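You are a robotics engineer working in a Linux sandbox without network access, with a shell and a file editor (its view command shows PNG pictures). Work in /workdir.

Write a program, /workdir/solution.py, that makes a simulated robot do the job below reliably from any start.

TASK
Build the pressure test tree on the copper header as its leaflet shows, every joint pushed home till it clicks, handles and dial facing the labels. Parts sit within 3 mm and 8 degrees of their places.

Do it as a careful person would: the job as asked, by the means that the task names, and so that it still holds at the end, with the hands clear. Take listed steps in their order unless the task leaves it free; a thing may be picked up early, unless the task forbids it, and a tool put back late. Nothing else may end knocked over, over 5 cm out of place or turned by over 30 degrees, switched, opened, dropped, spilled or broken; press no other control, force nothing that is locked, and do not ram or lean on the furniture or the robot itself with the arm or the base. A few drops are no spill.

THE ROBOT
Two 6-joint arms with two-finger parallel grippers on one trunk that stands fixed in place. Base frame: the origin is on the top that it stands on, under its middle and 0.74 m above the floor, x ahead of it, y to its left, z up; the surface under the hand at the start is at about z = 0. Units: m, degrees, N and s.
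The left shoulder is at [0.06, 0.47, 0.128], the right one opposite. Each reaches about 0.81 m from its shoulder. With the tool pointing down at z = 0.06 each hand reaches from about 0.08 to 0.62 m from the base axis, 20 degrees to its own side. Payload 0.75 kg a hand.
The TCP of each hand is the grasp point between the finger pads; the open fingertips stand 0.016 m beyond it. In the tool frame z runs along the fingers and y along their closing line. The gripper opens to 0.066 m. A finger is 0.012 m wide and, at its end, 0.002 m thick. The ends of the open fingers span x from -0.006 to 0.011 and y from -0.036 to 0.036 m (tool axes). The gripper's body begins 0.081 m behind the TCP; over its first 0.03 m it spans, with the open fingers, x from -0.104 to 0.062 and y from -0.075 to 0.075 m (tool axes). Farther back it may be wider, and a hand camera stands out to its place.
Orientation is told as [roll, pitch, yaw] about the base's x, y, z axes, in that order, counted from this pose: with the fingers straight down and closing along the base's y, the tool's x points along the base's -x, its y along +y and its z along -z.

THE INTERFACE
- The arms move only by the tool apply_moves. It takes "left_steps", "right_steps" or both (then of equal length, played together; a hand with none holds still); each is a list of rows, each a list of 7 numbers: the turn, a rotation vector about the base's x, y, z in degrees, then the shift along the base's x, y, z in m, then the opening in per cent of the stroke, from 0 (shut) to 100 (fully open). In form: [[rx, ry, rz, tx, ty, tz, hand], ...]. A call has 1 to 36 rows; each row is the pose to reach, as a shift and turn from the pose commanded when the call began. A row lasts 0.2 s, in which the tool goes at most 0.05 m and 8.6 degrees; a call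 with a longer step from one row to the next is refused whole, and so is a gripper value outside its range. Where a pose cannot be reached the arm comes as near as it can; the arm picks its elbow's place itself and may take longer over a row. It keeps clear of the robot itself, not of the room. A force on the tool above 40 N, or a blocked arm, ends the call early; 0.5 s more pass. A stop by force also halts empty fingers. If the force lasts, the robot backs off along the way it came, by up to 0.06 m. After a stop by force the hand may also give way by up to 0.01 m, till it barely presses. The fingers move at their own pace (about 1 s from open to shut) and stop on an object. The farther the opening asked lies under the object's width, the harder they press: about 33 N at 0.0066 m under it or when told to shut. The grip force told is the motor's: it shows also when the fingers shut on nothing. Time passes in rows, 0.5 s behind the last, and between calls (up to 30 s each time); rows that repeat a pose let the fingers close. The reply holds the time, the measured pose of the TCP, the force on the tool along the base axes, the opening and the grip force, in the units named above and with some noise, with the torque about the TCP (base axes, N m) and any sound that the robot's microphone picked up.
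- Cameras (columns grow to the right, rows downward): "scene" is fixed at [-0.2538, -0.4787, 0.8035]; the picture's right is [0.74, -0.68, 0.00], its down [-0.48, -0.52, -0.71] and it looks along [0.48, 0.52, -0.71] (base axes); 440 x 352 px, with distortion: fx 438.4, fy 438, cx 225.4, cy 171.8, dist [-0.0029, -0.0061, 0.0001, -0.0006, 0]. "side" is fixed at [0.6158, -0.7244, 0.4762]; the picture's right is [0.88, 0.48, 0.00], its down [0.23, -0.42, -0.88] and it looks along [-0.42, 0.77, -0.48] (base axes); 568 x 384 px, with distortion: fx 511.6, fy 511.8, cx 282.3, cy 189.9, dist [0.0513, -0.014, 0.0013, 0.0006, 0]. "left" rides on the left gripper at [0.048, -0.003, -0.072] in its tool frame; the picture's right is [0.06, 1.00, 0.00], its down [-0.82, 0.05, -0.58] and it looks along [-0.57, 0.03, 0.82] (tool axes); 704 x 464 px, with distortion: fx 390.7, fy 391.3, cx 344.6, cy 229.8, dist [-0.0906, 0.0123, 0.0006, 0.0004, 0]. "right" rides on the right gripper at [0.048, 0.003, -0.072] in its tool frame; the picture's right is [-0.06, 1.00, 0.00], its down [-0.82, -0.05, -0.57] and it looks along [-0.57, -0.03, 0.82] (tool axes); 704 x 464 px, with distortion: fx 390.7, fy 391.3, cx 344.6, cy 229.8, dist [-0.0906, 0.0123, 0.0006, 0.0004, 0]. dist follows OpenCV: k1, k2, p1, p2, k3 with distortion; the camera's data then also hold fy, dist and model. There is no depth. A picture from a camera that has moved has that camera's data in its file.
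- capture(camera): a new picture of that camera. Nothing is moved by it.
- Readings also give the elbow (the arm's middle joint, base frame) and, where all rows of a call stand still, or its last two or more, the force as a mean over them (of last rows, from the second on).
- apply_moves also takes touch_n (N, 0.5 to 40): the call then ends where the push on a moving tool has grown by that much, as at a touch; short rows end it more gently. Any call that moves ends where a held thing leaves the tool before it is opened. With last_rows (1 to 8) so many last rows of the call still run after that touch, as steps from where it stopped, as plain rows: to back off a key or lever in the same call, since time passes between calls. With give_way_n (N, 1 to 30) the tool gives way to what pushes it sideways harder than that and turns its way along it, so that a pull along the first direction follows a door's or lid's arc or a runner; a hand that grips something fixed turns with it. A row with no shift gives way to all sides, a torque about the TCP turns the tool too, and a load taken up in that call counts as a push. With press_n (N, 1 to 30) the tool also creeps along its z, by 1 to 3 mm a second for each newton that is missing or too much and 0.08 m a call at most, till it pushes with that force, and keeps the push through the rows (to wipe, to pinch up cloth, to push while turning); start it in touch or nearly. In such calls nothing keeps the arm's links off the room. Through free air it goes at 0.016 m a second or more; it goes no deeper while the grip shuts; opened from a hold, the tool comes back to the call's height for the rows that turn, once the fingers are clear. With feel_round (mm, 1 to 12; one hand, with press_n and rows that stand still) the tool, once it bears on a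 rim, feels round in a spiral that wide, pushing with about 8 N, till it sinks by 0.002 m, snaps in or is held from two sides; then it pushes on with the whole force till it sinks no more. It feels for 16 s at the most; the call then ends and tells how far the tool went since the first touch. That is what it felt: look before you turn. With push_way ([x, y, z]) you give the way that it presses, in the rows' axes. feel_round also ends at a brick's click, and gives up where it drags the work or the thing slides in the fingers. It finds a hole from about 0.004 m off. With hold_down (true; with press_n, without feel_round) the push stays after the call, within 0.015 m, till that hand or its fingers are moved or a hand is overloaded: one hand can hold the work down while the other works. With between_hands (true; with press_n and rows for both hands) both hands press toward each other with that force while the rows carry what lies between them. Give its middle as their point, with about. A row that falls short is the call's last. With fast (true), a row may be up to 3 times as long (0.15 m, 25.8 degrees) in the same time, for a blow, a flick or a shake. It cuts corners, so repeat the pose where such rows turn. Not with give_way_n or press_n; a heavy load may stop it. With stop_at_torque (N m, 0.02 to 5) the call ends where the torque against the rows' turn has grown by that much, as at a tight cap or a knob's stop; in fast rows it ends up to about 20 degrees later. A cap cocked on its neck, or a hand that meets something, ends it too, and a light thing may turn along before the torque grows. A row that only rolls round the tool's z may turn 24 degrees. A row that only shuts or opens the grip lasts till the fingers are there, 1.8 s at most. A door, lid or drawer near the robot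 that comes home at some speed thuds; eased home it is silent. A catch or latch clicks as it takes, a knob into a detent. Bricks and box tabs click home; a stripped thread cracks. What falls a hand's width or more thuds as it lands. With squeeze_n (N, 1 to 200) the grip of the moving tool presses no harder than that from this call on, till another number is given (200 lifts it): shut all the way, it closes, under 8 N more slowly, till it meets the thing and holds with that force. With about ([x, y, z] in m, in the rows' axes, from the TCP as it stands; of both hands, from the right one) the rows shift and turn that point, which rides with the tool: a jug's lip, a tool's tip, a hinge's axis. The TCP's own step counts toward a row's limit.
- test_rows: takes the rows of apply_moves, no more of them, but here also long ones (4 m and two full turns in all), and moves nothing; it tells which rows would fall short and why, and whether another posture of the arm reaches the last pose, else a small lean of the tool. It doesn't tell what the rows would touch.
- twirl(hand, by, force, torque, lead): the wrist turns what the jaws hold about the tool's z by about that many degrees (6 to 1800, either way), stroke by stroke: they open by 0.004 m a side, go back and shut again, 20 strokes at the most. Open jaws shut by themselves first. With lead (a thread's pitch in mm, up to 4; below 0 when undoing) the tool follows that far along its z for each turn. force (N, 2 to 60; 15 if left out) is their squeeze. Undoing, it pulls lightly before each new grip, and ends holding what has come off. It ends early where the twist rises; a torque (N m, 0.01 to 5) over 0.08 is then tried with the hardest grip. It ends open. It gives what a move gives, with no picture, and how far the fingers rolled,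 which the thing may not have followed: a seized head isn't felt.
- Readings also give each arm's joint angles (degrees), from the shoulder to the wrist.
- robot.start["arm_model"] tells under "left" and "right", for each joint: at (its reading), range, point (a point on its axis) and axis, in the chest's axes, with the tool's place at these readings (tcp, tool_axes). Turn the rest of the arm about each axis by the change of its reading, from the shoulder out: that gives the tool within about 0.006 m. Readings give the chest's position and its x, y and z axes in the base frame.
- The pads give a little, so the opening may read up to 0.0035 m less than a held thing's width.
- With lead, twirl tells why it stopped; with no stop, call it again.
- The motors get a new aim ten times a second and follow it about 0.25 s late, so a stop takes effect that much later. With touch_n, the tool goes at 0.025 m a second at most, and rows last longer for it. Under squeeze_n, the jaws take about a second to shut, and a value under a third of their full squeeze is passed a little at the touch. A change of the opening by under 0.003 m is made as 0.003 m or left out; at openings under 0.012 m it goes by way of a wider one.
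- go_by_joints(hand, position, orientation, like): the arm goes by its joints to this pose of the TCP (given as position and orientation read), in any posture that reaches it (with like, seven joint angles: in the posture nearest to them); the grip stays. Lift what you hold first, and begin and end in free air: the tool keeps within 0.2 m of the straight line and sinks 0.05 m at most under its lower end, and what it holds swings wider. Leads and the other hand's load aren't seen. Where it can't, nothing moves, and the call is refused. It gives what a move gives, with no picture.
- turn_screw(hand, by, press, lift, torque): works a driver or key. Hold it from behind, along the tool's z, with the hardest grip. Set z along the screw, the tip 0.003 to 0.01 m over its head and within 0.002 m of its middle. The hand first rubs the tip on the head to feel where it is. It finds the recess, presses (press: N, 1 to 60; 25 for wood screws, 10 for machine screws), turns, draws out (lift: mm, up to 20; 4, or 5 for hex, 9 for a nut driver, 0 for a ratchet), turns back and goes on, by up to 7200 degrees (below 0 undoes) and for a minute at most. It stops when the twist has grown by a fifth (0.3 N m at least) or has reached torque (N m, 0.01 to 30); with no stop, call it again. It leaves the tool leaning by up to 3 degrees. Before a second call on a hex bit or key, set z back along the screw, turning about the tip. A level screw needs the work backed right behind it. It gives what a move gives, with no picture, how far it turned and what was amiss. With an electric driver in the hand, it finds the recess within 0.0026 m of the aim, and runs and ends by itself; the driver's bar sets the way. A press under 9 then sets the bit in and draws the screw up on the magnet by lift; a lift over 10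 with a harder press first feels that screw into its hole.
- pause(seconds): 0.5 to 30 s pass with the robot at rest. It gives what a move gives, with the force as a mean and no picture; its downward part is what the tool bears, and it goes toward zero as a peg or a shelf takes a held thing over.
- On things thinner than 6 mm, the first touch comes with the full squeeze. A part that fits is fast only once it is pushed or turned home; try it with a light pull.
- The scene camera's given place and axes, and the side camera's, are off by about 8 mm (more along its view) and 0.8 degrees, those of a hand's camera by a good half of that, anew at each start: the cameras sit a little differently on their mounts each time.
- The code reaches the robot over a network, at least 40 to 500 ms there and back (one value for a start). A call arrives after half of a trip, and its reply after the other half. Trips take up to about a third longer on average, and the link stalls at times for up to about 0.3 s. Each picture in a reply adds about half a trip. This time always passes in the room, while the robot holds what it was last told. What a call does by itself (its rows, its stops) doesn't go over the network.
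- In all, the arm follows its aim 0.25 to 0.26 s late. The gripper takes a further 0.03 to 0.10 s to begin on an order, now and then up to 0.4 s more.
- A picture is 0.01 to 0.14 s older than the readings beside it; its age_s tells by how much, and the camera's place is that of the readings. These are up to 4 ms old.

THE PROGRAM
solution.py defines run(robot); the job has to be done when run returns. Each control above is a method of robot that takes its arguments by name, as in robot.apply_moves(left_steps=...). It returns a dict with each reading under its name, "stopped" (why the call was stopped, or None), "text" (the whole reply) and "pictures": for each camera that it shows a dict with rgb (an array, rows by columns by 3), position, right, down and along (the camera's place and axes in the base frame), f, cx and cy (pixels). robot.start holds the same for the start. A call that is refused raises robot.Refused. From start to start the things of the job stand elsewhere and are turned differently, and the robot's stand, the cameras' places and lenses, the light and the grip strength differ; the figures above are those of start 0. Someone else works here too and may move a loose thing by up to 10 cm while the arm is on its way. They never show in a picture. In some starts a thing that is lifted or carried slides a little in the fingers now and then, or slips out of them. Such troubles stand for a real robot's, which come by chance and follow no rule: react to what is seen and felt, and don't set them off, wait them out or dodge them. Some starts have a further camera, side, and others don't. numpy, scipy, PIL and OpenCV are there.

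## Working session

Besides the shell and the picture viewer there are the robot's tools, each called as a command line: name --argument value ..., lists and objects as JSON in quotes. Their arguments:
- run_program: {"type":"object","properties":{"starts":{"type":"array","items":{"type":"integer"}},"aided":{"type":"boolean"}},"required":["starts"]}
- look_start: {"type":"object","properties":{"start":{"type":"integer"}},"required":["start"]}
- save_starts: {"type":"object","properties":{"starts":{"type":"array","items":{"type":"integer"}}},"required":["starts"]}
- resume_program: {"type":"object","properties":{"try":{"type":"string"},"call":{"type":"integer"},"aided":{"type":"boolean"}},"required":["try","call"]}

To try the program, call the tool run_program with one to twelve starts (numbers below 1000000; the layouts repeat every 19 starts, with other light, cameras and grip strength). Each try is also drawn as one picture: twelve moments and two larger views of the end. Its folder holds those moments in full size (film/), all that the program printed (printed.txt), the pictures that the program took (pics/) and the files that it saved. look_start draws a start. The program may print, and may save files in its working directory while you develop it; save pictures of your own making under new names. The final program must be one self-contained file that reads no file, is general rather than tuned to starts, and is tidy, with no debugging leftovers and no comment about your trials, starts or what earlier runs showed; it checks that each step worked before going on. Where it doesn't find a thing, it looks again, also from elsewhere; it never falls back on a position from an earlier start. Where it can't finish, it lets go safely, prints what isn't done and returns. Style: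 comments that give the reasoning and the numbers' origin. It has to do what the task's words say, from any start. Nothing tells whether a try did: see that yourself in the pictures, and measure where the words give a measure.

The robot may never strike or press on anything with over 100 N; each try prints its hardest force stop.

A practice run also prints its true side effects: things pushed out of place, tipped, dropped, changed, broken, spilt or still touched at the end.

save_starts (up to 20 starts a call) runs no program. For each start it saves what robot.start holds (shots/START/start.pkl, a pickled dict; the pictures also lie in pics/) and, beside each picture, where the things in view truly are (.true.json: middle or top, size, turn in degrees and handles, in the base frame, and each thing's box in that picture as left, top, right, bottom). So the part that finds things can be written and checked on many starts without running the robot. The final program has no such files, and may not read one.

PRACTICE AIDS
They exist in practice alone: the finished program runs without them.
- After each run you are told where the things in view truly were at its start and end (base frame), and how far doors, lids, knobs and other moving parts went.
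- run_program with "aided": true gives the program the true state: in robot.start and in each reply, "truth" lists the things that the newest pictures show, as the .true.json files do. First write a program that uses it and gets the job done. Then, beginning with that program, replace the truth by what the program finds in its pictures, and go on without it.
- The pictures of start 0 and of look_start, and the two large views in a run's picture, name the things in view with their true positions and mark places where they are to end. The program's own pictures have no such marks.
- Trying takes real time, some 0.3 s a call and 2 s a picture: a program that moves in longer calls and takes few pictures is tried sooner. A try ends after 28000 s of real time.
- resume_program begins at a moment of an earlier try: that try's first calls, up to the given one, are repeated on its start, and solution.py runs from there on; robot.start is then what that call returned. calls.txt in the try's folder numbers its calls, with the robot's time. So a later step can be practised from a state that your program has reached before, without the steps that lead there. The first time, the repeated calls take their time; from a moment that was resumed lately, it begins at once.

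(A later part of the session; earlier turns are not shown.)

```bash
cd /workdir; cat dev/src/50_calibrate.py dev/src/60_search.py dev/src/65_plan.py
```

```text
# ------------------------------------------------------------------------------------------------------ calibration

def fit_in_camera(view, shape, guess, turns, shifts, reaches):
    """Fits a pose in the camera's own axes, behind the fingers; this does not lean on the arm's readings."""
    fingers = (view.fingers, inv(view.arm.mount))
    return fit_outline([view], shape, guess, trust(guess, turns, shifts), reaches=reaches,
                       staging=lambda pose: [(shape, pose), fingers])


def measure_mount(arm, views):
    """Finds the camera's true place on the hand from the fingers' outlines. It may be off by 14 mm, or 40 pixels."""
    fingers, guess = views[0].fingers, inv(arm.told_mount)
    pose, _, found, _ = fit_outline(views, fingers, guess, trust(guess, 0.3 * DEG, 5 * MM),
                                    reaches=(40, 30, 20, 12, 8, 5, 3, 3), staging=lambda pose: [(fingers, pose)])
    if found < 0.4:
        return False
    arm.seen_mount = arm.mount = inv(pose)
    return True


def patches(view, material):
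    mask = cv2.morphologyEx((view.material_maps()[material] > 127).astype("u1"), cv2.MORPH_CLOSE, np.ones((5, 5), "u1"))
    _, _, stats, middles = cv2.connectedComponentsWithStats(mask)
    return 2 * middles[1:][stats[1:, cv2.CC_STAT_AREA] >= 25]


def sight_header(view, expected=None):
    """Measures the header in a picture, starting from its expected pose or from a red and a blue label."""
    guesses, to_camera = [], inv(view.camera)
    if expected is not None:
        guesses.append((to_camera @ expected, 2 * DEG, 8 * MM, (10, 8, 5, 3, 3)))
    elif len(patches(view, RED)) and len(patches(view, BLUE)):
        labels = (view.on_level(patches(view, colour), LABEL_MIDDLE[1] * MM) for colour in (RED, BLUE))
        for red, blue in product(*labels):
            if abs(norm(red - blue) - SOCKET_SPACING * MM) < 20 * MM:
                pose = (shift(*(red + blue)[:2] / 2) @ turn(Z, np.arctan2(*(red - blue)[1::-1]) - np.pi / 2)
                        @ shift(-LABEL_MIDDLE[0] * MM, -SOCKET_SPACING / 2 * MM))
                guesses.append((to_camera @ pose, 3.5 * DEG, 15 * MM, (16, 12, 10, 8, 5, 3, 3)))
    view.header, most = None, 200                   # outline points that must be found
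    for guess in guesses:
        pose, known, found, length = fit_in_camera(view, HEADER, *guess)
        if found > 0.5 and found * length > most:
            view.header, most = (pose, known), found * length


def calibrate(arms, views):
    """Finds each arm's joint offsets and camera mount, and the one level header that all pictures show.

    Constant offsets explain the pose error to 0.3 mm. Gives the header's pose and the views that agree with it.
    """
    views = [view for view in views if view.header]
    seen = np.array([view.header[0] for view in views])
    floor = np.diag([0.06 * DEG] * 3 + [0.2 * MM] * 3) ** 2
    whiten = np.array([np.linalg.cholesky(inv(inv(view.header[1] + np.eye(6)) + floor)).T for view in views])
    joints = np.array([view.joints for view in views])
    own = [np.array([view.arm is arm for view in views]) for arm in arms]

    def misses(x):
        cameras, beliefs = np.zeros_like(seen), []
        for arm, mine, (offsets, twist) in zip(arms, own, x[3:].reshape(-1, 2, 6)):
            arm.offsets, arm.mount = offsets, nudge(arm.seen_mount, twist)
            cameras[mine] = arm.tool_at(joints[mine]) @ arm.mount
            beliefs += [offsets / (2.5 * DEG), gap(inv(arm.seen_mount), inv(arm.mount)) / np.repeat([0.25 * DEG, 0.5 * MM], 3)]
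        header = shift(*x[:2]) @ turn(Z, x[2])
        return np.r_[(whiten @ gap(seen, inv(cameras) @ header)[..., None]).ravel(), np.concatenate(beliefs)]

    rough = np.array([view.camera for view in views]) @ seen
    x = np.r_[np.median(rough[:, :2, 3], 0), np.angle((rough[:, X, X] + 1j * rough[:, Y, X]).sum()),
              np.concatenate([np.r_[arm.offsets, np.zeros(6)] for arm in arms])]
    x = least_squares(misses, x, x_scale=0.01, loss="soft_l1", max_nfev=40).x
    agree = norm(misses(x)[:6 * len(views)].reshape(-1, 6), axis=1) < 10
    return shift(*x[:2]) @ turn(Z, x[2]), [view for view, good in zip(views, agree) if good]


# ----------------------------------------------------------------------------------------------------------- search

MAP_CORNER, MAP_STEP, MAP_SIZE = np.array([0, -0.6]), 3 * MM, (210, 420)
MAP_PLACES = np.c_[np.c_[tuple(grid(*map(np.arange, MAP_SIZE)))] * MAP_STEP + MAP_CORNER, np.zeros(np.prod(MAP_SIZE))]


def top_view(views, height, material):
    """The bench from above: the chance of a material at a height. A top at that height shows in all pictures and a
    side face only in some, so the lower third of the pictures decides."""
    places = MAP_PLACES + [0, 0, height]
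    layers = np.full((len(views), len(places)), np.inf, "f4")
    for layer, view in zip(layers, views):
        shown = view.shows(places, 0.5)
        columns, rows = view.lens.project(carry(inv(view.camera), places[shown])).round().astype(int).T
        layer[shown] = material((tone(view.light[rows, columns]) - view.wood)[:, 0])
    count = np.isfinite(layers).sum(0)
    return np.where(count, np.sort(layers, 0)[count // 3, np.arange(len(places))], 0).reshape(MAP_SIZE)


# Both go by warmth beside the bench's: pine has 0.25, brass and copper over 0.6, paper -0.5.
def pine(warmth):
    return np.interp(warmth, [-0.1, 0.3, 0.5, 0.7], [0, 1, 1, 0.5])


def paper(warmth):
    return np.interp(warmth, [-0.35, -0.15], [1, 0])


def find_border(top, corners, heading, skew):
    """The level pose at which a top view has its material to the left of a line of corners (mm) and not to the right,
    and how far that holds (0 to 1)."""
    corners = np.c_[corners, np.zeros(len(corners))] * MM
    probes = []
    for a, b in zip(corners, corners[1:]):
        left, n = np.cross([0, 0, 1], b - a) / norm(b - a), int(norm(b - a) / (25 * MM)) + 1
        line = a + np.outer((np.arange(n) + 0.5) / n, b - a)
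        probes.append(line[:, None] + np.outer([14, 6, 2, -2, -6, -14], left) * MM)
    probes, best = np.concatenate(probes).reshape(-1, 3), shift(0.3, 0.03) @ turn(Z, heading)
    for spans, counts in (((0.26, 0.5, skew), (87, 167, 5)), ((8 * MM, 8 * MM, skew / 2), (17, 17, 17))):
        x, y, yaw = grid(*(np.unique(np.linspace(-span, span, n)) for span, n in zip(spans, counts)))
        poses, scores = shift(x, y) @ best @ turn(Z, yaw), []
        for some in np.array_split(poses, 20):
            cells = ((carry(some, probes)[..., 1::-1] - MAP_CORNER[::-1]) / MAP_STEP).astype("f4")
            values = cv2.remap(top, cells, None, cv2.INTER_LINEAR).reshape(len(some), -1, 2, 3).mean((1, 3))
            scores.append(values[:, 0] - values[:, 1])
        scores = np.concatenate(scores)
        best = poses[scores.argmax()]
    return best, scores.max()


def rectangle(shape):
    (x0, y0, _), (x1, y1, _) = shape.bounds[[0, -1]] / MM
    return [(x0, y0), (x1, y0), (x1, y1), (x0, y1), (x0, y0)]


def probe(view, maps, materials, wanted, seen):
    """For each row of points in the camera's axes, the share that shows one of the materials (or, unwanted, none)."""
    index = np.clip(view.lens.project(seen) + 1, 0, view.lens.size - 1).astype(int) // 2
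    share = sum(maps[material][index[..., 1], index[..., 0]].mean(-1) for material in materials) / 255
    return share if wanted else 1 - share


def guess_poses(view, maps, part):
    """The likeliest poses of a part in one picture, with their scores.

    Each way in which it can rest is tried at every heading, wherever the colour of its first probes shows.
    """
    (colour,), keys, _ = part.probes[0]
    rows, columns = np.nonzero(cv2.blur(maps[colour], (2, 2)) > 127)
    if not len(rows):
        return []
    to_camera, kept = inv(view.camera), []
    for rests in part.kind.rests:
        found = []
        for rest in rests:
            turned = turn(Z, around(12)) @ rest
            key = carry(turned, keys).mean(1)
            seeds = view.on_level(2 * np.c_[columns, rows], key[0, Z])
            seeds = seeds[(norm(seeds - view.camera[:3, 3], axis=1) < 0.45) & (seeds[:, X] < 0.6)]
            seeds = seeds[np.unique((seeds[:, :2] // (4 * MM)) @ [1000, 1], return_index=True)[1]]
            seed, yaw = grid(np.arange(len(seeds)), np.arange(len(turned)))
            scores, seen = np.ones(len(seed)), carry(to_camera, seeds).astype("f4")
            for materials, points, wanted in part.probes[::-1]:
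                offsets = ((carry(turned, points) - key[:, None]) @ to_camera[:3, :3].T).astype("f4")
                share = probe(view, maps, materials, wanted, seen[seed, None] + offsets[yaw])
                seed, yaw, scores = (a[share > 0.2] for a in (seed, yaw, scores * abs(share) ** (1 / len(part.probes))))
            found += [(scores[i], shift(*(seeds[seed[i]] - key[yaw[i]])) @ turned[yaw[i]]) for i in np.argsort(-scores)[:150]]
        found.sort(key=lambda guess: -guess[0])
        for _ in range(3):
            if found and found[0][0] > 0.35:
                kept.append(found[0])
                again = part.alike(np.array([pose for _, pose in found]), found[0][1])
                found = [guess for guess, same in zip(found, again) if not same]
    return kept


def rank_guesses(part, views, maps):
    """Guesses (pose and picture) from all pictures, first those that the other pictures bear out."""
    guesses = [(score, pose, view) for view, own in zip(views, maps) for score, pose in guess_poses(view, own, part)]
    if not guesses:
        return []
    poses, total, count = np.array([guess[1] for guess in guesses]), 0, 1
    for view, own in zip(views, maps):
        shares = [probe(view, own, materials, wanted, carry(inv(view.camera) @ poses, points))
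                  for materials, points, wanted in part.probes]
        shown = view.shows(part.middle(poses))
        total, count = total + shown * abs(np.prod(shares, 0)) ** (1 / len(shares)), count + shown
    ranks = np.array([guess[0] for guess in guesses]) * (0.2 + total / count)
    return [guesses[i][1:] for i in np.argsort(-ranks)]


def views_of(point, views, first, count):
    """The first view, and others that show the point from directions as different as may be."""
    def direction(view):
        return (point - view.camera[:3, 3]) / norm(point - view.camera[:3, 3])

    showing, chosen = [view for view in views if view.shows(point) and view is not first], [first]
    while showing and len(chosen) < count:
        apart = [min(norm(direction(view) - direction(other)) for other in chosen) - 2 * norm(point - view.camera[:3, 3])
                 for view in showing]
        chosen.append(showing.pop(int(np.argmax(apart))))
    return chosen


def match(views, shape, pose, others):
    """How well the colours in the pictures suit the shape at this pose, and how much of it they show."""
    matches, shares = np.transpose([view.colour_match(view.staged([(shape, pose), *others])) for view in views])
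    return matches @ shares / (shares.sum() + 1e-9), shares.sum()


def rests_freely(part, pose, others):
    """Whether a part could be there: on or near the bench, and not inside anything. The block has holes for pipes."""
    skin = carry(pose, part.shape.skin)
    standing = part.kind is PIPE and pose[Z, Z] > 0.9
    return -5 * MM < skin[:, Z].min() < 70 * MM and all(
        shape.distance(carry(inv(at), skin)).min() > -(3 if shape is LEAFLET else 7) * MM
        for shape, at in others if not (standing and shape is PIPE_BLOCK))


def find_part(part, views, maps, others, enough, hints=()):
    """The part's pose, or None. A guess from one picture counts only as far as outline and colours fit in several."""
    best, tried = None, []
    hinted = [(pose, view) for pose in hints for view in [view for view in views if view.shows(part.middle(pose))][:1]]
    for guess, view in hinted + rank_guesses(part, views, maps):
        if len(tried) >= 20 or enough > 0.65:
            break
        if sum(part.alike(guess, other) for other in tried) >= 2:
            continue
        tried.append(guess)
        pose, _, found, _ = fit_outline([view], part.shape, guess, trust(guess, 9 * DEG, 6 * MM, part.kind.middle), others)
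        if found < 0.4:
            continue
        several = views_of(part.middle(pose), views, view, 4)
        pose, _, found, _ = fit_outline(several, part.shape, pose, trust(pose, 9 * DEG, 6 * MM, part.kind.middle), others)
        colours, shown = match(several, part.shape, pose, others)
        score = found * np.sqrt(colours) * min(1, shown / 1.5)
        if score > enough and rests_freely(part, pose, others):
            best, enough = pose, score
    return best


# --------------------------------------------------------------------------------------------------------- planning

STAND_OFF = 60 * MM                                 # a hand comes and goes this far along its fingers
LIFT = 45 * MM                                      # a part is lifted this far, which also clears its socket by 25 mm
UP = np.array([0, 0, 1.0])
GRIP_SPOT = 3 * MM                                  # the middle of the pads lies at this x in the tool


def grasps(part, pose, leans):
    """Tool poses in the part's frame, with width, opening and dislike. At no lean the tool points down the axis."""
    found, down = [], np.arctan2(-pose[Z, Y], -pose[Z, X])
    for height, width, dislike, *headings in part.kind.holds:
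        heading, lean, flip, depth, spare = grid(headings[0] if headings else down + around(15), np.multiply(leans, DEG),
                                                 (0, 1), np.array([5, 9, 13]) * MM, np.array([8, 15]) * MM)
        tool = shift(z=height * MM) @ pointing(heading, lean, flip) @ shift(-GRIP_SPOT, 0, depth - FINGERTIP[Z])
        # Shallow grips may squeeze a round part out, and tight openings may land on it. Held along its axis, a part
        # touches only the very tips and can rock between them.
        dislike = dislike + 0.6 * ((13 * MM - depth) / (8 * MM)) ** 2 + 0.9 * (spare < 10 * MM) + 0.3 * np.cos(lean) ** 2
        found.append((tool, np.full(len(tool), width * MM), np.minimum(width * MM + spare, STROKE), dislike))
    return [np.concatenate(column) for column in zip(*found)]


def fits_fingers(part, tools, widths, openings):
    """Whether the fingers can come, and shut though 2 mm astray, without meeting a handle, shoulder or the like."""
    skin, fits = carry(inv(tools), part.shape.skin), np.ones(len(tools), bool)
    astray = np.array([[2, 0, -2], [-2, 0, -2]]) * MM
    coming = np.outer([0, 12, 24, 36], UP) * MM
    for values, shifts, least in ((widths, astray, -1.4 * MM), (openings, coming, 2.5 * MM)):
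        for value in np.unique(values):
            points = skin[values == value][:, None] + shifts[:, None]
            distance = finger_shape(round(value / MM, 1)).distance(points.reshape(-1, 3))
            fits[values == value] &= distance.reshape(len(points), -1).min(1) > least
    return fits & (skin[..., Z].min(1) > BODY[:, Z].max() + 8 * MM)


def with_ways(tools, back=STAND_OFF, lift=LIFT):
    """Each tool pose, followed by those on the way back along the fingers and on the way up."""
    return np.stack([tools, tools @ shift(z=-back / 4), tools @ shift(z=-back), shift(z=lift) @ tools], 1)


def joint_strain(arm, tools):
    """The strain that the joints' ranges alone put on each row of tool poses; a wrist must not flip within a row."""
    joints = arm.joints_for(tools)
    table = np.tile(AMPLE, (len(tools), 1))
    table[:, SLACK] = np.where(abs(np.diff(joints, axis=1)).max((1, 2)) < 45 * DEG, slack(joints).min(1), 0)
    return strain(table)


def room_strain(arm, tools, openings, things):
    """The strain that the bench and the things add to that."""
    joints, openings = arm.joints_for(tools), np.broadcast_to(openings, len(tools))
    table = np.zeros((len(tools), len(LEAST)))
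    for opening in np.unique(openings):
        rows = clearances(arm, joints[openings == opening].reshape(-1, 6), opening, things)
        table[openings == opening] = rows.reshape(-1, tools.shape[1], len(LEAST)).min(1)
    table[:, SLACK] = AMPLE[SLACK]
    return strain(table)


def cheapest(costs, more, most=3000):
    """The least total, and its index, of known costs and further ones that are slow to reckon."""
    order = np.argsort(costs)[:min(most, np.isfinite(costs).sum())]
    best = np.inf, None
    for batch in np.array_split(order, len(order) // 100 + 1):
        if not len(batch) or costs[batch[0]] > best[0] - 0.05:
            break
        totals = costs[batch] + more(batch)
        if totals.min() < best[0]:
            best = totals.min(), batch[totals.argmin()]
    return best


def seat_choices(part, place):
    """Poses of a part in its socket, and their dislike: a keyed part that is set in askew must be turned later."""
    yaws = around(15)
    return shift(z=PLAY) @ place @ turn(Z, yaws), part.kind.keyed * (yaws != 0) * (1.2 + abs(yaws) / np.pi)


class Pick:
    def __init__(self, arm, cost, pose, grasp, width, opening):
        self.arm, self.cost, self.pose, self.grasp, self.width, self.opening = arm, cost, pose, grasp, width, opening


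def possible_picks(arm, part, pose, leans, things):
    """The grasps with which the arm can take the part where it is, with width, opening and cost."""
    tools, widths, openings, costs = grasps(part, pose, leans)
    pointing_down = -(pose @ tools)[:, Z, Z]
    costs = costs + np.where(pointing_down > (-0.1 if abs(pose[Z, Z]) > 0.7 else 0.4), 0, np.inf)
    for test in (lambda i: joint_strain(arm, with_ways(pose @ tools[i])),
                 lambda i: np.where(carry(pose @ tools[i], [FINGERTIP])[:, 0, Z] > LEAST[TIPS_BENCH], 0, np.inf),
                 lambda i: room_strain(arm, with_ways(pose @ tools[i])[:, :2], openings[i], things),
                 lambda i: np.where(fits_fingers(part, tools[i], widths[i], openings[i]), 0, np.inf)):
        left = np.flatnonzero(np.isfinite(costs))
        for batch in np.array_split(left, len(left) // 400 + 1) if len(left) else ():
            costs[batch] += test(batch)
    left = np.argsort(costs)[:min(np.isfinite(costs).sum(), 600)]
    return tools[left], widths[left], openings[left], costs[left]


def plan_pick(arm, part, pose, place, things):
    """The best pick from which the part can go straight into its place, and the best of any; each may be None."""
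    direct, any_pick = [], []
    for told in part.ends_up(pose):
        if told[Z, Z] < -0.7 and part.kind.reversible:
            continue
        tools, widths, openings, costs = possible_picks(arm, part, told, (0, 15, 30, 45, 60, 75, 90, 105, 120), things)
        if not len(costs):
            continue
        best = (costs + 2 * (1 + (told @ tools)[:, Z, Z])).argmin()     # upright tools can lay it down most freely
        any_pick.append(Pick(arm, costs[best], told, tools[best], widths[best], openings[best]))
        seats, dislikes = seat_choices(part, place)
        i, j = grid(np.arange(len(tools)), np.arange(len(seats)))
        ways = with_ways(seats[j] @ tools[i])
        cost, k = cheapest(costs[i] + dislikes[j] + joint_strain(arm, ways),
                           lambda k: room_strain(arm, ways[k], openings[i[k]], things))
        if k is not None:
            direct.append(Pick(arm, cost, told, tools[i[k]], widths[i[k]], openings[i[k]]))
    return best_of(direct), best_of(any_pick)


def best_of(picks):
    return min(filter(None, picks), key=lambda pick: pick.cost, default=None)


def plan_seat(arm, part, held, opening, place, things):
    """The best pose in its socket for a part that lies so in the hand, or None."""
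    seats, dislikes = seat_choices(part, place)
    ways = with_ways(seats @ inv(held))
    swing = abs(arm.joints_for(ways[:, -1]) - arm.joints).max(1)
    _, k = cheapest(dislikes + 0.15 * swing + joint_strain(arm, ways), lambda k: room_strain(arm, ways[k], opening, things))
    return None if k is None else seats[k]


def plan_twist(arm, part, pose, angle, things):
    """The best pick for turning a seated part by the angle or a share of it, and the angle that it allows."""
    tools, widths, openings, costs = possible_picks(arm, part, pose, (0, 10, 20, 30, 45, 60), things)
    if not len(costs):
        return None, 0
    angles = np.array([angle * share for share in (1, 0.75, 0.5, 0.3)] + [(angle - 2 * np.pi * np.sign(angle)) * share
                                                                          for share in (1, 0.7, 0.5)])
    angles = angles[(abs(angles) < 200 * DEG) & (abs(wrap(angle - angles)) < abs(angle))]
    i, j = grid(np.arange(len(tools)), np.arange(len(angles)))
    arc = pose @ turn(Z, np.outer(angles[j], np.linspace(0, 1, 9))) @ tools[i, None]
    ways = np.concatenate([arc, arc[:, -1:] @ shift(z=-STAND_OFF)], 1)
    rest = abs(wrap(angle - angles))
    cost, k = cheapest(costs[i] + (2 * (rest > DEG) + rest + 0.1 * abs(angles))[j] + joint_strain(arm, ways),
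                       lambda k: room_strain(arm, ways[k], openings[i[k]], things))
    if k is None:
        return None, 0
    return Pick(arm, cost, pose, tools[i[k]], widths[i[k]], openings[i[k]]), angles[j[k]]


def plan_press(arm, top, things):
    """The cost of the best pose with the shut fingertips on a point, and that pose."""
    heading, lean, roll = grid(around(30), np.array([0, 10, 20, 30]) * DEG, around(30))
    tools = shift(*top) @ pointing(heading, lean) @ turn(Z, roll) @ shift(*-FINGERTIP)
    ways = with_ways(tools, lift=-10 * MM)
    cost, k = cheapest((lean / (25 * DEG)) ** 2 + 0.1 * abs(arm.joints_for(tools)[:, 5]) + joint_strain(arm, ways),
                       lambda k: room_strain(arm, ways[k][:, :3], 20 * MM, things))
    return cost, None if k is None else tools[k]


def rest_choices(arm, part, held, opening, near, things):
    """Poses on free spots of the bench in which the arm can let the part go, the best and nearest first."""
    spots = BENCH[(BENCH[:, X] > 0.1) & (BENCH[:, X] < 0.47)][::3]
    room = np.min([shape.distance(carry(inv(pose), spots * [1, 1, 0] + [0, 0, 10 * MM])) - margin
                   for shape, pose, _, margin in things], 0)
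    spots = spots[room > 62 * MM]
    spots = spots[np.argsort(norm(spots - near, axis=1))[::2]]
    rests = np.array([rest for rests in part.kind.rests if rests is not STANDING for rest in rests])
    if not part.kind.keyed:
        rests = rests @ turn(Z, around(20))
    rests = rests[np.argsort((rests @ inv(held))[:, Z, Z])[:1]]
    tips = carry(rests @ inv(held), finger_points(opening))[..., Z].min()
    spot, yaw = grid(np.arange(len(spots)), around(30))
    poses = shift(*spots[spot, :2].T, max(2 * MM, 3 * MM - tips)) @ turn(Z, yaw) @ rests
    ways = with_ways(poses @ inv(held))
    costs = joint_strain(arm, ways) + 4 * norm(spots[spot] - near, axis=1)
    order = np.argsort(costs)[:min(np.isfinite(costs).sum(), 600)]
    if not len(order):
        return poses[order]
    costs = costs[order] + room_strain(arm, ways[order], opening, things)
    return poses[order[np.argsort(costs)[:np.isfinite(costs).sum()]]]
```

```bash
cd /workdir; cat dev/src/70_job.py dev/src/80_work.py
```

```text
# ---------------------------------------------------------------------------------------------------------- the job

# Where the bench has not been surveyed, the hands keep over all that can stand on it (pipes: 72 mm), and before a
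# leaflet that is taken to run along its whole far side, from 0.4 m on. Both reach from y = 0 to the right.
UNSEEN_PARTS = Shape(300).box((-200, 800), (-1800, 0), (-10, 85), WOOD)
UNSEEN_LEAFLET = Shape(300).hull([(400 + x, y, z) for x, z in ((0, 0), LEAFLET_TOP, (400, 0), (400, LEAFLET_TOP[1]))
                                  for y in (-1800, 0)], WHITE)
# The bench ends at stud walls. The left one can be as near as the left arm's foot allows, and is 0.63 m from the header.
SIDE_WALL = Shape(300).box((-400, 900), (0, 200), (0, 900), WOOD)
BACK_WALL = Shape(300).box((690, 900), (-900, 900), (0, 900), WOOD)
PARKED_ARM = Shape(100).box((-60, 390), (-80, 80), (240, 600), BLACK)
PARKING = {"left": shift(0.27, 0.45, 0.27), "right": shift(0.27, -0.47, 0.27)}
BENCH = np.c_[tuple(grid(np.arange(0.05, 0.56, 0.02), np.arange(-0.5, 0.51, 0.02), [0.015]))]


class Bench:
    """What is known of the bench, and how the arms get about on it and look at it."""

    def __init__(self, robot):
        self.link = Link(robot)
        self.arms = [Arm(self.link, hand) for hand in HANDS]
        self.parts = parts_in_order()
        self.fixtures = {"trunk": (TRUNK, np.eye(4))}
        self.bounds = [(UNSEEN_PARTS, shift(y=0.9)), (UNSEEN_LEAFLET, shift(y=0.9)), (SIDE_WALL, shift(y=0.575)),
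                       (BACK_WALL, np.eye(4))]
        self.doubt = 30 * MM                        # how far from its reading a hand may be, till it is calibrated
        self.header = None
        self.random = np.random.default_rng(0)

    def scenery(self, *but):
        """Shapes and poses of all that is known to show in pictures."""
        return [*self.fixtures.values(),
                *((part.shape, part.pose) for part in self.parts if part.pose is not None and part not in but)]

    def obstacles(self, arm, *but):
        parked = (PARKED_ARM, shift(y=PARKING[self.other(arm).hand][Y, 3]))
        loose = [part.shape for part in self.parts if not part.seated]
        return [(shape, pose, shape in loose, self.doubt + 8 * MM * (shape in (LEAFLET, TRUNK)))
                for shape, pose in [*self.scenery(*but), *self.bounds, parked]]

    # ---- getting about

    def other(self, arm):
        return self.arms[self.arms[0] is arm]

    def park(self, arm):
        """Before its own shoulder, out of the other arm's way."""
        joints = arm.joints_for(PARKING[arm.hand] @ FINGERS_DOWN)
        return abs(arm.joints - joints).max() < 8 * DEG or self.move(arm, joints)

    def move(self, arm, goal, load=None, but=()):
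        """Takes the arm through free air to these joints; tells whether it got there."""
        path = find_path(arm, goal, self.obstacles(arm, *but), load, self.random)
        if path is None or arm.follow(path, 30 * MM if load is None else 20 * MM):
            return False
        return abs(arm.joints - goal).max() < 6 * DEG

    def go(self, arm, goal, **options):
        return self.park(self.other(arm)) and self.move(arm, goal, **options)

    # ---- looking

    def viewpoints(self, arm, points, distances, most_lean):
        """Chance postures in which the arm's camera looks at some of the points, and which of them each one sees."""
        n, draw = 3000, self.random.uniform
        tool = pointing(draw(-np.pi, np.pi, n), draw(0, most_lean, n)) @ turn(Z, draw(-np.pi, np.pi, n))
        # The fingers leave the upper part of the picture free, so the aim is a little above its middle.
        aimed = carry(tool @ arm.mount, [[0, -0.15, 1]] * draw(*distances, (n, 1, 1)))[:, 0]
        joints = arm.joints_for(shift(*(self.random.choice(points, n) - aimed).T) @ tool)
        joints = joints[slack(joints) > 8 * DEG][:500]
        table = clearances(arm, joints, STROKE, self.obstacles(arm))
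        joints = joints[(table[:, :SLACK].min(1) > 20 * MM)
                        & (abs(arm.tool_at(joints)[:, Y, 3] - SHOULDER[arm.hand][Y, 3]) < 0.65)]
        camera = arm.tool_at(joints) @ arm.mount
        seen = carry(inv(camera), points)
        pixels = arm.lens.project(seen)
        index = np.clip(pixels, 0, arm.lens.size - 1).astype(int) // 2
        sees = (arm.lens.shows(pixels, 25) & ~arm.blind[index[..., 1], index[..., 0]]
                & (norm(seen, axis=-1) < 1.2 * distances[1]))
        return joints, sees, (camera[:, None, Z, 3] - points[:, Z]) / norm(seen, axis=-1)

    def tour(self, stops):
        """Takes a picture at each of the (arm, joints), the nearest next."""
        views = []
        for arm in self.arms:
            left = [joints for owner, joints in stops if owner is arm]
            while left:
                joints = left.pop(int(np.argmin(abs(left - arm.joints).max(1))))
                if self.go(arm, joints):
                    arm.set_opening(STROKE)
                    views.append(arm.look())
        return views

    def survey(self, points, distances=(0.24, 0.33), most=18):
        """Pictures that together show each of the points twice, from at least 45 degrees above."""
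        options = [(arm, joints, sees & (steep > 0.7)) for arm in self.arms
                   for joints, sees, steep in zip(*self.viewpoints(arm, points, distances, 45 * DEG))]
        sights, wanted, stops = np.array([option[2] for option in options]), np.full(len(points), 2), []
        while options and len(stops) < most and (sights @ wanted).max() > 0.02 * len(points):
            best = (sights @ wanted).argmax()
            stops.append(options[best][:2])
            wanted = np.maximum(wanted - sights[best], 0)
            sights[best] = False
        return self.tour(stops)

    def header_views(self, arm, header, count):
        """Pictures of the header from postures that differ as much as may be, so that every joint's offset shows."""
        marks = carry(header, np.c_[tuple(grid([-48, 0], [-85, -42, 0, 42, 85], [35]))] * MM)
        joints, sees, steep = self.viewpoints(arm, marks, (0.19, 0.3), 90 * DEG)
        joints = joints[(sees.mean(1) >= 0.8) & (steep.min(1) > 0.4)]
        chosen = list(joints[:1])
        while 0 < len(chosen) < count:
            chosen.append(joints[norm((joints[:, None] - chosen) * [2, 2, 2, 1, 1.5, 0.5], axis=2).min(1).argmax()])
        return self.tour([(arm, posture) for posture in chosen])

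    def calibrate(self):
        """Surveys the bench, finds the header and calibrates both arms on it. Gives all the pictures."""
        for arm in self.arms:
            arm.set_opening(STROKE)
            arm.blind = cv2.dilate(arm.look().hidden([]).astype("u1"), np.ones((15, 15), "u1")) > 0
        views = []
        for _ in range(3):
            views += self.survey(BENCH)
            if all(measure_mount(arm, [view for view in views if view.arm is arm][-6:]) for arm in self.arms):
                for view in views:
                    sight_header(view)
                if any(view.header for view in views):
                    break
        else:
            raise Stuck("the header was not found")
        for _ in range(3):
            header, good = calibrate(self.arms, views)
            short = [arm for arm in self.arms if sum(view.arm is arm for view in good) < 11]
            if not short:
                break
            for arm in short:
                fresh = self.header_views(arm, header, 10)
                for view in fresh:
                    sight_header(view)
                views += fresh
            header, _ = calibrate(self.arms, views)
            for view in views:
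                sight_header(view, header)
        self.header, good = calibrate(self.arms, views)
        if min(sum(view.arm is arm for view in good) for arm in self.arms) < 6:
            raise Stuck("the arms could not be calibrated")
        self.fixtures["header"], self.doubt = (HEADER, self.header), 0
        return views

    def find_fixtures(self, views):
        """Finds the pipes' block and the peg strip, which are screwed down square to the header, and the leaflet."""
        heading, side = np.arctan2(self.header[Y, X], self.header[X, X]), self.header[Y, 3]
        for name, shape in (("block", PIPE_BLOCK), ("strip", PEG_STRIP)):
            top = top_view(views, shape.hulls[0][2][:, Z].max(), pine)
            for known, pose in self.fixtures.values():
                top[known.distance(carry(inv(pose), MAP_PLACES)).reshape(MAP_SIZE) < 12 * MM] = pine(0)
            pose, contrast = find_border(top, rectangle(shape), heading, 0)
            if contrast > 0.12:
                self.fixtures[name] = shape, pose
        # Beyond 0.5 m to the header's right stands another job, which is not surveyed.
        self.bounds[0] = UNSEEN_PARTS, shift(y=side - 0.5)
        self.bounds[2] = SIDE_WALL, shift(y=max(0.575, side + 0.62))
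        half = LEAFLET_WIDTH / 2
        pose, contrast = find_border(top_view(views, 0, paper), [(25, half), (0, half), (0, -half), (25, -half)],
                                     heading, 12 * DEG)
        if contrast > 0.5:
            self.fixtures["leaflet"] = LEAFLET, pose
            self.bounds[1] = UNSEEN_LEAFLET, shift(y=side - 0.48)

    def find_parts(self, views, parts):
        """Seeks the parts, first for clear finds, which then hide what lies behind them, then for weaker ones."""
        for enough in (0.55, 0.35):
            missing = [part for part in parts if part.pose is None]
            maps = [view.material_maps() * ~view.hidden(self.scenery()) for view in views if missing]
            for part in missing:
                holes = self.fixtures["block"][1] @ BLOCK_HOLES if part.kind is PIPE and "block" in self.fixtures else ()
                part.pose = find_part(part, views, maps, self.scenery(), enough, holes)

    def centre_block(self):
        """Three pipes in a row of its holes tell the block's place better than its faint edges do."""
        pipes = [part.pose[:3, 3] for part in self.parts if part.kind is PIPE and part.pose is not None]
        if "block" in self.fixtures and len(pipes) == 3:
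            pose = self.fixtures["block"][1]
            x, y, _ = carry(inv(pose), pipes).T
            if np.ptp(y) < 8 * MM:
                self.fixtures["block"] = PIPE_BLOCK, pose @ shift(x.mean(), y.mean() - np.sign(y.mean()) * BLOCK_HOLES[0, Y, 3])

    def search(self, part, last_seen):
        """Looks for a part with new pictures: near where it was, then all over the bench, then from nearer by."""
        near = BENCH if last_seen is None else BENCH[norm((BENCH - last_seen)[:, :2], axis=1) < 0.17]
        for points, distances, most in ((near, (0.24, 0.33), 6 if near is not BENCH else 18), (BENCH, (0.24, 0.36), 18),
                                        (BENCH, (0.18, 0.26), 30)):
            self.find_parts(self.survey(points, distances, most), [part])
            if part.pose is not None:
                return
        raise Stuck(f"the {part.name} was not found")


# ---------------------------------------------------------------------------------------------------------- the job

FACING = 2.5 * DEG                                  # a third of what is allowed; a part cannot be turned once it has clicked
EMPTY = 5 * MM                                      # the thinnest hold is 9.7 mm wide


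def note(*words):
    pass


class Job(Bench):
    def place(self, part):
        """Where the part belongs."""
        return self.header @ shift(0, SOCKET_SIDE[part.stack] * SOCKET_SPACING * MM, part.kind.mouth - JOINT_DEPTH * MM)

    def yaw(self, part):
        turned = inv(self.header) @ part.pose
        return np.arctan2(turned[Y, X], turned[X, X])

    # ---- measuring

    def sight(self, view, part, guess, turns, shifts):
        """The part's pose in a close picture, if it is about where it was guessed; else None."""
        others = self.scenery(part)
        pose, _, found, length = fit_outline([view], part.shape, guess, trust(guess, turns, shifts, part.kind.middle),
                                             others, (18, 14, 10, 7, 5, 3, 3))
        colours, _ = match([view], part.shape, pose, others)
        note("sight", part.name, travel(guess, pose), found, length, colours)
        return pose if found * np.sqrt(colours) > 0.4 and length > 25 else None

    def check_bench(self, view, part):
        """Measures a loose part anew, and those beside it: someone may have moved them."""
        for other in self.parts:
            if (other is not part and other.pose is not None and not other.seated and view.shows(other.middle())
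                    and norm(other.middle() - part.middle()) < 0.1
                    and match([view], other.shape, other.pose, self.scenery(other))[1] > 0.6):
                pose = self.sight(view, other, other.pose, 2 * DEG, 2 * MM)
                other.pose = other.pose if pose is None else pose
        return self.sight(view, part, part.pose, 3 * DEG, np.array([4, 4, 2]) * MM)

    def check_socket(self, view, part):
        """Measures a part that should stand in its socket, and notes whether it does."""
        place = self.place(part)
        pose = self.sight(view, part, part.pose, np.array([1.5, 1.5, 12]) * DEG, np.array([1.5, 1.5, 4]) * MM)
        part.pose, part.seated = pose, False
        if pose is not None:
            x, y, z = (inv(place) @ pose)[:3, 3]
            part.seated = np.hypot(x, y) < 6 * MM and z < 11 * MM and pose[Z, Z] > np.cos(10 * DEG)
            note("socket", x / MM, y / MM, z / MM, self.yaw(part) / DEG)

    def in_hand(self, view, part, guess, spot):
        """The held part's pose in the tool, or None. The pads keep it centred, but let it slide and swing between them."""
        to_camera, others = inv(view.arm.mount), view.staged(self.scenery(part))

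        def staging(pose):
            return [(part.shape, to_camera @ pose), *others]

        def fit(start):
            weight = trust(start, np.array([4, 7, 4]) * DEG, np.array([4, 0.7, 4]) * MM, spot)
            weight[2, :] = weight[:, 2] = 0
            weight[2, 2] = (10 * DEG) ** -2
            pose, _, found, length = fit_outline([view], part.shape, start, weight, (), (22, 16, 12, 8, 5, 3, 3), staging)
            return found * np.sqrt(view.colour_match(staging(pose))[0]) * (length > 25), pose

        score, pose = fit(guess)
        if score < 0.55:
            pivot = shift(*carry(guess, [[0, 0, spot]])[0])
            starts = [pivot @ turn(Y, swing * DEG) @ inv(pivot) @ guess @ shift(z=slide * MM)
                      for swing in (-40, -20, 0, 20, 40) for slide in (-12, 0, 12)]
            score, pose = max([(score, pose), *map(fit, starts)], key=lambda result: result[0])
        note("in hand", travel(guess, pose), score)
        return pose if score > 0.35 else None

    def socket_error(self, view, part):
        """How far from its reckoned place the part's socket shows in this picture, which is the arm's error here."""
        below = [other for other in self.parts if other.home and other.stack == part.stack][-1:]
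        shape, pose = (below[0].shape, below[0].pose) if below else (HEADER, self.header)
        others = [thing for thing in self.scenery() if thing[0] is not shape]
        seen, _, found, length = fit_outline([view], shape, pose, trust(pose, 0.05 * DEG, 1.2 * MM), others, (8, 6, 4, 3))
        note("support", travel(pose, seen), found, length)
        return shift(*(seen - pose)[:3, 3] * (found > 0.4 and length > 25))

    # ---- handling

    def back_off(self, arm, opening):
        """Lets go and draws back along the fingers."""
        arm.set_opening(opening)
        arm.ramp(arm.way_to(arm.tool @ shift(z=-STAND_OFF)))

    def take(self, part, pick, measure):
        """Comes to the part, measuring it twice on the way, and shuts the fingers on it; tells whether they hold it."""
        arm, part.pose = pick.arm, pick.pose
        if not self.go(arm, arm.joints_for(pick.pose @ pick.grasp @ shift(z=-STAND_OFF))):
            return False
        for opening, stations in ((STROKE, (45, 32)), (pick.opening, (22, 13, 7, 3, 0))):
            arm.set_opening(opening)
            measure(arm.look(), part)
            if part.pose is not None and not part.kind.keyed:
                part.pose = part.pose @ turn(Z, -gap(pick.pose, part.pose)[Z])
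            if part.pose is None or norm(part.middle() - part.middle(pick.pose)) > 7 * MM or norm(gap(pick.pose, part.pose)[:3]) > 10 * DEG:
                self.back_off(arm, opening) if stations[-1] == 0 else None
                return False
            # The tool keeps the planned turn, for which its clearances were reckoned.
            tool, spot = pick.pose @ pick.grasp, [[0, 0, pick.grasp[Z, 3]]]
            tool = shift(*(carry(part.pose, spot) - carry(pick.pose, spot))[0]) @ tool
            arm.set_opening(pick.opening)
            if arm.close_in(tool, tool[:3, Z], stations):
                self.back_off(arm, opening)
                return False
        note("at grasp", travel(tool, arm.tool), arm.reading("wrist_force"))
        arm.set_opening(0)
        note("grip", arm.opening / MM, pick.width / MM)
        if abs(arm.opening + 1.4 * MM - pick.width) > 4.5 * MM:
            self.back_off(arm, pick.opening)
            return False
        return True

    def plan(self, part, pose):
        """The best pick that leads straight to the socket, and the best of any."""
        picks = [plan_pick(arm, part, pose, self.place(part), self.obstacles(arm, part)) for arm in self.arms]
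        return [best_of(column) for column in zip(*picks)]

    def bring(self, part):
        """Picks the part up and sets it loosely into its socket, or else down where that can be done from."""
        pick = best_of(self.plan(part, part.pose)[:1]) or best_of(self.plan(part, part.pose))
        if pick is None:
            raise Stuck(f"no hand can get at the {part.name}")
        note("pick", part.name, pick.arm.hand, pick.cost, pick.grasp[:3, 3] / MM, np.arccos(-pick.grasp[Z, Z]) / DEG, pick.arm.joints_for(pick.pose @ pick.grasp) / DEG)

        def measure(view, _):
            part.pose = self.check_bench(view, part)

        if not self.take(part, pick, measure):
            return
        arm, spot = pick.arm, (inv(pick.grasp) @ [0, 0, 0, 1])[:3]
        held = inv(arm.tool) @ part.pose
        spot = float((inv(held) @ [GRIP_SPOT, 0, 6 * MM, 1])[Z])
        held = shift(y=-carry(held, [[0, 0, spot]])[0, Y]) @ held
        arm.close_in(shift(z=LIFT) @ arm.tool, UP, (33, 22, 11), watch=False)
        seat = None
        for _ in range(8):
            view = arm.look() if arm.opening > EMPTY else None
            seen = view and self.in_hand(view, part, held, spot)
            if seen is None:
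                break
            moved, held = travel(held, seen), seen
            part.pose = arm.tool @ held
            if seat is None or norm(moved[:3]) > 6 * DEG or norm(moved[3:]) > 6 * MM:
                seat = plan_seat(arm, part, held, pick.opening, self.place(part), self.obstacles(arm, part))
                if seat is None:
                    break
                if not self.carry_to(arm, part, held, shift(z=LIFT) @ seat):
                    seat = None
            elif self.insert(arm, part, held, self.socket_error(view, part) @ seat):
                part.pose = seat
                self.back_off(arm, pick.opening)
                arm.set_opening(STROKE)
                return self.check_socket(arm.look(), part)
        if arm.opening > EMPTY:
            return self.lay_down(arm, part, held, pick.opening)
        part.last_seen, part.pose = part.middle(arm.tool @ held), None
        arm.set_opening(STROKE)

    def carry_to(self, arm, part, held, pose):
        return self.move(arm, arm.joints_for(pose @ inv(held)), carry(held, part.shape.skin[::3]), [part])

    def insert(self, arm, part, held, seat):
        """Lowers the held part into its socket, short of the click. Where it stands on the rim, the arm feels round."""
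        tool = seat @ inv(held)

        def height():
            return (arm.tool @ held - seat)[Z, 3]

        arm.close_in(shift(z=20 * MM) @ tool, -UP, (16, 10, 6, 3))
        note("over rim", travel(tool, arm.tool), arm.reading("wrist_force"))
        for depth in (14, 10):
            arm.close_in(shift(z=depth * MM) @ tool, -UP, (), tries=1)
        note("entered", travel(tool, arm.tool), arm.reading("wrist_force"))
        if height() > 14 * MM and arm.opening > EMPTY:
            stopped = arm.play(np.zeros((3, 6)), press_n=6, feel_round=5, push_way=[0, 0, -1])
            note("felt", travel(tool, arm.tool), arm.reading("wrist_force"), stopped)
        if height() > 13 * MM or arm.opening < EMPTY:
            arm.close_in(shift(z=LIFT) @ tool, UP, (15,), watch=False)
            return False
        arm.close_in(shift(z=2 * MM - height()) @ arm.tool, -UP, (4,), tries=2)
        note("down", travel(tool, arm.tool), arm.reading("wrist_force"))
        return True

    def lay_down(self, arm, part, held, opening):
        """Lays the held part on a free spot, if possible on one from which a hand can take it to its socket."""
        poses = rest_choices(arm, part, held, opening, self.place(part)[:3, 3], self.obstacles(arm, part))
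        good = (pose for pose in poses[:150:5] if self.plan(part, pose)[0])
        for pose in [*islice(good, 1), *poses[:3]]:
            if self.carry_to(arm, part, held, shift(z=LIFT) @ pose):
                arm.close_in(pose @ inv(held), -UP, (30, 18, 9, 4))
                part.pose = arm.tool @ held
                self.back_off(arm, opening)
                return
        raise Stuck(f"the {part.name} could not be laid down")

    def twist(self, part):
        """Turns a seated part toward the labels, by as much as one grip allows."""
        pose = shift(z=PLAY) @ self.place(part) @ turn(Z, self.yaw(part))
        plans = [plan_twist(arm, part, pose, -self.yaw(part), self.obstacles(arm, part)) for arm in self.arms]
        pick = best_of(pick for pick, _ in plans)
        if pick is None:
            raise Stuck(f"no hand can turn the {part.name}")
        arm, angle = pick.arm, plans[self.arms.index(pick.arm)][1]
        note("twist", part.name, arm.hand, pick.cost, angle / DEG, pick.grasp[:3, 3] / MM, np.arccos(-pick.grasp[Z, Z]) / DEG)
        if not self.take(part, pick, self.check_socket):
            return
        if part.kind is VALVE:                      # round, so the fingers do not square it
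            angle -= gap(pick.pose, part.pose)[Z]
        else:
            part.pose = pick.pose
        start, axis = arm.tool, shift(*carry(arm.tool, [[GRIP_SPOT, 0, 0]])[0] * 0) @ self.place(part)
        arc = axis @ turn(Z, np.linspace(0, angle, 30)) @ inv(axis) @ start
        arm.follow(arm.joints_for(arc), 6 * MM)
        for _ in range(3):
            short = travel(arm.tool, arc[-1])[Z]
            if abs(short) > 0.7 * DEG:
                arm.ramp(travel(arm.tool, axis @ turn(Z, short) @ inv(axis) @ arm.tool))
        note("twisted", travel(arc[-1], arm.tool), arm.reading("wrist_force"))
        part.pose = part.pose @ turn(Z, angle)
        self.back_off(arm, pick.opening)
        arm.set_opening(STROKE)
        self.check_socket(arm.look(), part)

    def press(self, part):
        """Pushes a seated part home with the shut fingertips, after a last look at how it faces."""
        top = carry(shift(z=PLAY) @ self.place(part), [[0, 0, part.kind.length]])[0]
        plans = [(*plan_press(arm, top, self.obstacles(arm, part)), arm) for arm in self.arms]
        _, tool, arm = min(plans, key=lambda plan: plan[0])
        if tool is None:
            raise Stuck(f"no hand can press the {part.name}")
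        if not self.go(arm, arm.joints_for(shift(z=LIFT) @ tool)):
            return
        arm.set_opening(STROKE)
        self.check_socket(arm.look(), part)
        if not part.seated or part.kind.keyed and abs(self.yaw(part)) > 1.5 * FACING:
            return
        top = carry(part.pose, [[0, 0, part.kind.length]])[0]
        tool = shift(*(top - carry(tool, [FINGERTIP])[0])) @ tool
        arm.set_opening(0)
        arm.close_in(shift(z=2 * MM) @ tool, -UP, (28, 18, 10, 4))
        note("over top", travel(tool, arm.tool), arm.reading("wrist_force"))
        part.home = arm.push_down(top)
        arm.close_in(shift(z=LIFT) @ arm.tool, UP, (25,), watch=False, tries=2)
        if part.home:
            part.pose = self.place(part) @ turn(Z, self.yaw(part))

    def fit(self, part):
        """Goes on with a part, always by what was last seen of it, till it has clicked home."""
        for _ in range(25):
            if part.pose is not None:
                part.last_seen = part.middle()
            if part.home:
                return
            if part.pose is None:
                self.search(part, part.last_seen)
            elif not part.seated:
                self.bring(part)
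            elif part.kind.keyed and abs(self.yaw(part)) > FACING:
                self.twist(part)
            else:
                self.press(part)
        raise Stuck(f"the {part.name} would not go home")

    def prepare(self):
        views = self.calibrate()
        self.find_fixtures(views)
        self.find_parts(views, self.parts)
        self.centre_block()


def run(robot):
    job = Job(robot)
    try:
        job.prepare()
        for part in job.parts:
            job.fit(part)
    except Stuck as reason:
        print(f"Stopped: {reason}.")
    for arm in job.arms:
        job.park(arm)
    missing = [part.name for part in job.parts if not part.home]
    print(f"Not done: {', '.join(missing)}." if missing else "The tree is built.")
```

```bash
cd /workdir; cat runs/018_start0/printed.txt | cut -c1-220; ls runs/018_start0 runs/018_start0/film; ls runs/018_start0/pics | tail -30
```

```text
== bring red pipe: call 87 t=194 cpu=25
pick red pipe right 0.15 [-0.0 0.0 58.2] 45.00 [32.0 1.8 137.9 74.5 37.2 -120.0]
sight blue pipe [0.4 -0.9 0.0 0.8 1.5 0.4] 0.98 82 0.85
sight white pipe [0.1 0.2 -0.0 -0.3 0.2 -0.0] 0.55 65 0.67
sight red pipe [0.1 -0.3 -0.0 0.5 0.1 1.1] 0.92 85 0.94
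sight red pipe [-0.5 -0.1 0.0 -0.1 -0.0 0.7] 0.96 90 0.89
at grasp [-0.3 0.3 0.0 0.2 1.0 -2.3] [-0.3 0.2 -1.5]
grip 14.20 15.90
in hand [-0.1 0.7 0.1 1.1 1.1 -1.3] 0.83
in hand [0.0 -2.0 -0.0 -1.3 0.0 1.8] 0.80
support [0.0 0.0 0.0 0.0 0.0 0.0] 0.00 0
over rim [-0.1 -0.0 0.1 -1.0 0.3 20.6] [0.4 -0.6 0.5]
entered [0.0 0.2 -0.0 -0.6 0.5 9.5] [-0.5 1.0 2.0]
down [-0.0 0.3 -0.2 -0.7 0.1 0.9] [0.0 -0.5 0.6]
sight red pipe [0.0 -0.1 -5.8 -0.2 0.2 -0.9] 0.97 89 0.92
socket -0.20 0.18 0.77 -5.77
   truth ([0.3, 0.085, 0.085], -85.0, 0) seated True home False
== press red pipe: call 120 t=264 cpu=26
sight red pipe [0.0 -0.1 0.0 -0.0 0.3 -0.1] 1.00 64 0.90
socket -0.23 0.45 0.66 -5.77
over top [0.1 0.1 -0.2 1.8 -1.0 1.1] [-0.3 -1.1 1.4]
   ! call 134 None heard snap
pushed True [[1.0, -2.0, 12.0, -0.2], [1.0, -2.0, 16.0, -0.3], [-1.0, 0.0, 21.0, -1.2]] [-0.3 -0.4 0.1 -0.2 -0.2 -1.2]
   truth ([0.3, 0.085, 0.083], -85.0, 0) seated True home True
== bring blue pipe: call 138 t=297 cpu=26
pick blue pipe left 0.15 [0.0 -0.0 58.2] 45.00 [81.9 49.4 56.2 -34.6 41.3 56.0]
sight blue pipe [-0.1 -0.2 0.0 0.1 -1.3 -0.7] 0.97 89 0.94
sight blue pipe [0.3 0.2 0.0 -0.1 0.9 0.8] 0.88 82 0.84
at grasp [0.2 0.1 0.2 1.4 0.0 -3.5] [0.1 -2.3 -0.6]
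grip 14.20 15.90
in hand [0.7 -2.7 -0.6 -2.3 0.0 2.4] 0.82
in hand [-0.0 -0.6 0.0 -0.2 0.0 0.2] 0.87
support [0.0 0.0 0.0 0.0 0.0 0.0] 0.00 0
over rim [-0.2 -0.1 0.2 1.1 -0.4 19.7] [0.5 -0.3 1.3]
entered [-0.1 -0.9 -0.7 0.9 -1.3 17.2] [-2.3 2.7 14.5]
   ! call 167 stopped in row 3 (left hand): it sank and bears again, or is held from two sides; the commanded pose is now the measured one heard None
felt [-2.0 -2.0 -1.0 0.5 0.2 -0.6] [-1.3 1.9 0.7] stopped in row 3 (left hand): it sank and bears again, or is held from two sides; the commanded pose is now the measured one
down [-2.0 -2.0 -1.0 0.5 0.2 -0.6] [-0.1 0.9 0.6]
sight blue pipe [0.1 -0.1 0.5 0.2 -0.3 -1.0] 0.94 87 0.96
socket 0.20 -0.32 0.71 30.46
   truth ([0.3, 0.0, 0.085], -61.0, 0) seated True home False
== press blue pipe: call 172 t=351 cpu=27
sight blue pipe [-0.2 0.0 -0.3 -0.0 0.4 -1.1] 1.00 80 0.95
socket 0.17 0.10 -0.38 30.17
over top [-0.0 0.1 0.2 -0.4 0.1 2.9] [0.0 -0.3 2.6]
   ! call 188 None heard snap
pushed True [[0.0, 2.0, 12.0, -0.3], [-0.0, 1.0, 18.0, -0.4], [-2.0, -3.0, 22.0, -1.0], [1.0, 3.0, 30.0, -1.7]] [0.2 0.1 0.2 -1.3 -0.5 -1.7]
   truth ([0.3, 0.0, 0.083], -61.0, 0) seated True home True
== bring white pipe: call 191 t=386 cpu=27
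pick white pipe right 0.15 [-0.0 0.0 58.2] 45.00 [25.4 29.4 93.0 38.5 83.2 -133.1]
sight white pipe [0.1 -0.0 0.0 0.9 -0.3 0.4] 0.60 78 0.28
   truth ([0.36, -0.192, 0.036], -90.0, 0) seated False home False
== search white pipe: call 194 t=393 cpu=28
   truth ([0.36, -0.192, 0.036], -90.0, 0) seated False home False
== bring white pipe: call 205 t=421 cpu=31
pick white pipe right 0.15 [0.0 0.0 58.2] 45.00 [26.5 9.5 126.1 67.4 39.5 -115.1]
sight white pipe [0.2 0.5 -0.0 -0.3 0.7 0.5] 0.66 90 0.58
sight white pipe [0.0 -0.1 0.0 -0.0 -0.5 0.3] 0.69 89 0.40
at grasp [-0.0 -0.3 -0.1 1.6 3.3 -1.6] [0.7 0.3 -0.1]
grip 13.90 15.90
in hand [0.4 -0.9 -0.4 0.8 0.4 -0.5] 0.39
in hand [-0.1 -1.1 0.1 -0.6 0.1 0.7] 0.54
support [0.0 0.0 -0.0 0.2 0.1 0.4] 0.82 116
over rim [-0.4 0.2 0.2 -0.7 0.6 19.2] [-1.0 0.2 1.0]
entered [1.8 -0.3 -0.6 1.8 3.5 19.0] [-1.2 -1.2 15.2]
   ! call 232 stopped in row 3 (right hand): it sank and bears again, or is held from two sides; the commanded pose is now the measured one heard None
felt [1.9 -0.9 -0.6 -0.5 -0.5 3.8] [-2.2 -3.6 -1.5] stopped in row 3 (right hand): it sank and bears again, or is held from two sides; the commanded pose is now the measured one
down [2.3 -0.8 -0.5 -0.5 -0.3 4.0] [-1.3 -2.1 0.0]
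sight white pipe [0.1 -0.0 -0.0 -0.0 -0.4 -0.6] 0.92 84 0.63
socket -0.03 -0.38 1.13 15.00
   truth ([0.3, -0.085, 0.085], -75.0, 0) seated True home False
== press white pipe: call 239 t=482 cpu=34
sight white pipe [-0.3 -0.2 -0.1 -0.1 0.3 -0.8] 0.91 32 0.78
socket -0.15 -0.07 0.30 14.95
over top [0.1 -0.0 -0.1 -0.1 0.5 1.7] [-0.7 1.0 1.9]
   ! call 251 None heard snap
pushed True [[-0.0, -1.0, 11.0, -0.7], [3.0, 4.0, 19.0, -1.7]] [-0.2 0.3 -0.2 -0.5 -0.5 -1.7]
   truth ([0.3, -0.085, 0.083], -75.0, 0) seated True home True
== bring red valve: call 255 t=509 cpu=34
pick red valve left 2.37 [-5.6 -9.5 57.0] 90.00 [67.6 5.6 126.9 -6.7 35.0 115.6]
sight red valve [-0.3 0.1 -0.4 -0.1 -0.1 -0.6] 0.96 159 0.94
sight red valve [0.3 0.0 0.3 -0.0 -0.1 0.4] 0.76 175 0.90
at grasp [0.2 0.2 0.2 0.7 0.2 -2.7] [-1.1 3.0 0.5]
grip 26.40 27.00
in hand [-0.2 0.0 -0.8 1.0 -0.1 -0.3] 0.67
   ! call 274 stopped in row 5 (left hand): the held thing left the tool; the commanded pose is now the measured one heard None
   truth ([0.172, 0.08, 0.022], -179.0, 120) seated False home False
== search red valve: call 275 t=543 cpu=37
STUCK the red valve was not found
== end: call 384 t=792 cpu=48
home [True, True, True, False, False, False, False, False, False]
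runs/018_start0:
calls.txt
ck_120.pkl
ck_138.pkl
ck_172.pkl
ck_191.pkl
ck_194.pkl
ck_205.pkl
ck_239.pkl
ck_255.pkl
ck_275.pkl
ck_384.pkl
ck_87.pkl
film
film.png
log.pkl
pics
printed.txt
solution.py

runs/018_start0/film:
00_0s.png
01_25s.png
02_52s.png
03_104s.png
04_135s.png
05_181s.png
06_243s.png
07_305s.png
08_381s.png
09_536s.png
10_674s.png
11_792s.png
399_left.json
399_left.png
402_right.json
402_right.png
404_right.json
404_right.png
406_right.json
406_right.png
408_right.json
408_right.png
410_right.json
410_right.png
412_right.json
412_right.png
415_right.json
415_right.png
417_right.json
417_right.png
419_right.json
419_right.png
421_right.json
421_right.png
423_right.json
423_right.png
425_right.json
425_right.png
427_right.json
427_right.png
429_right.json
429_right.png
```

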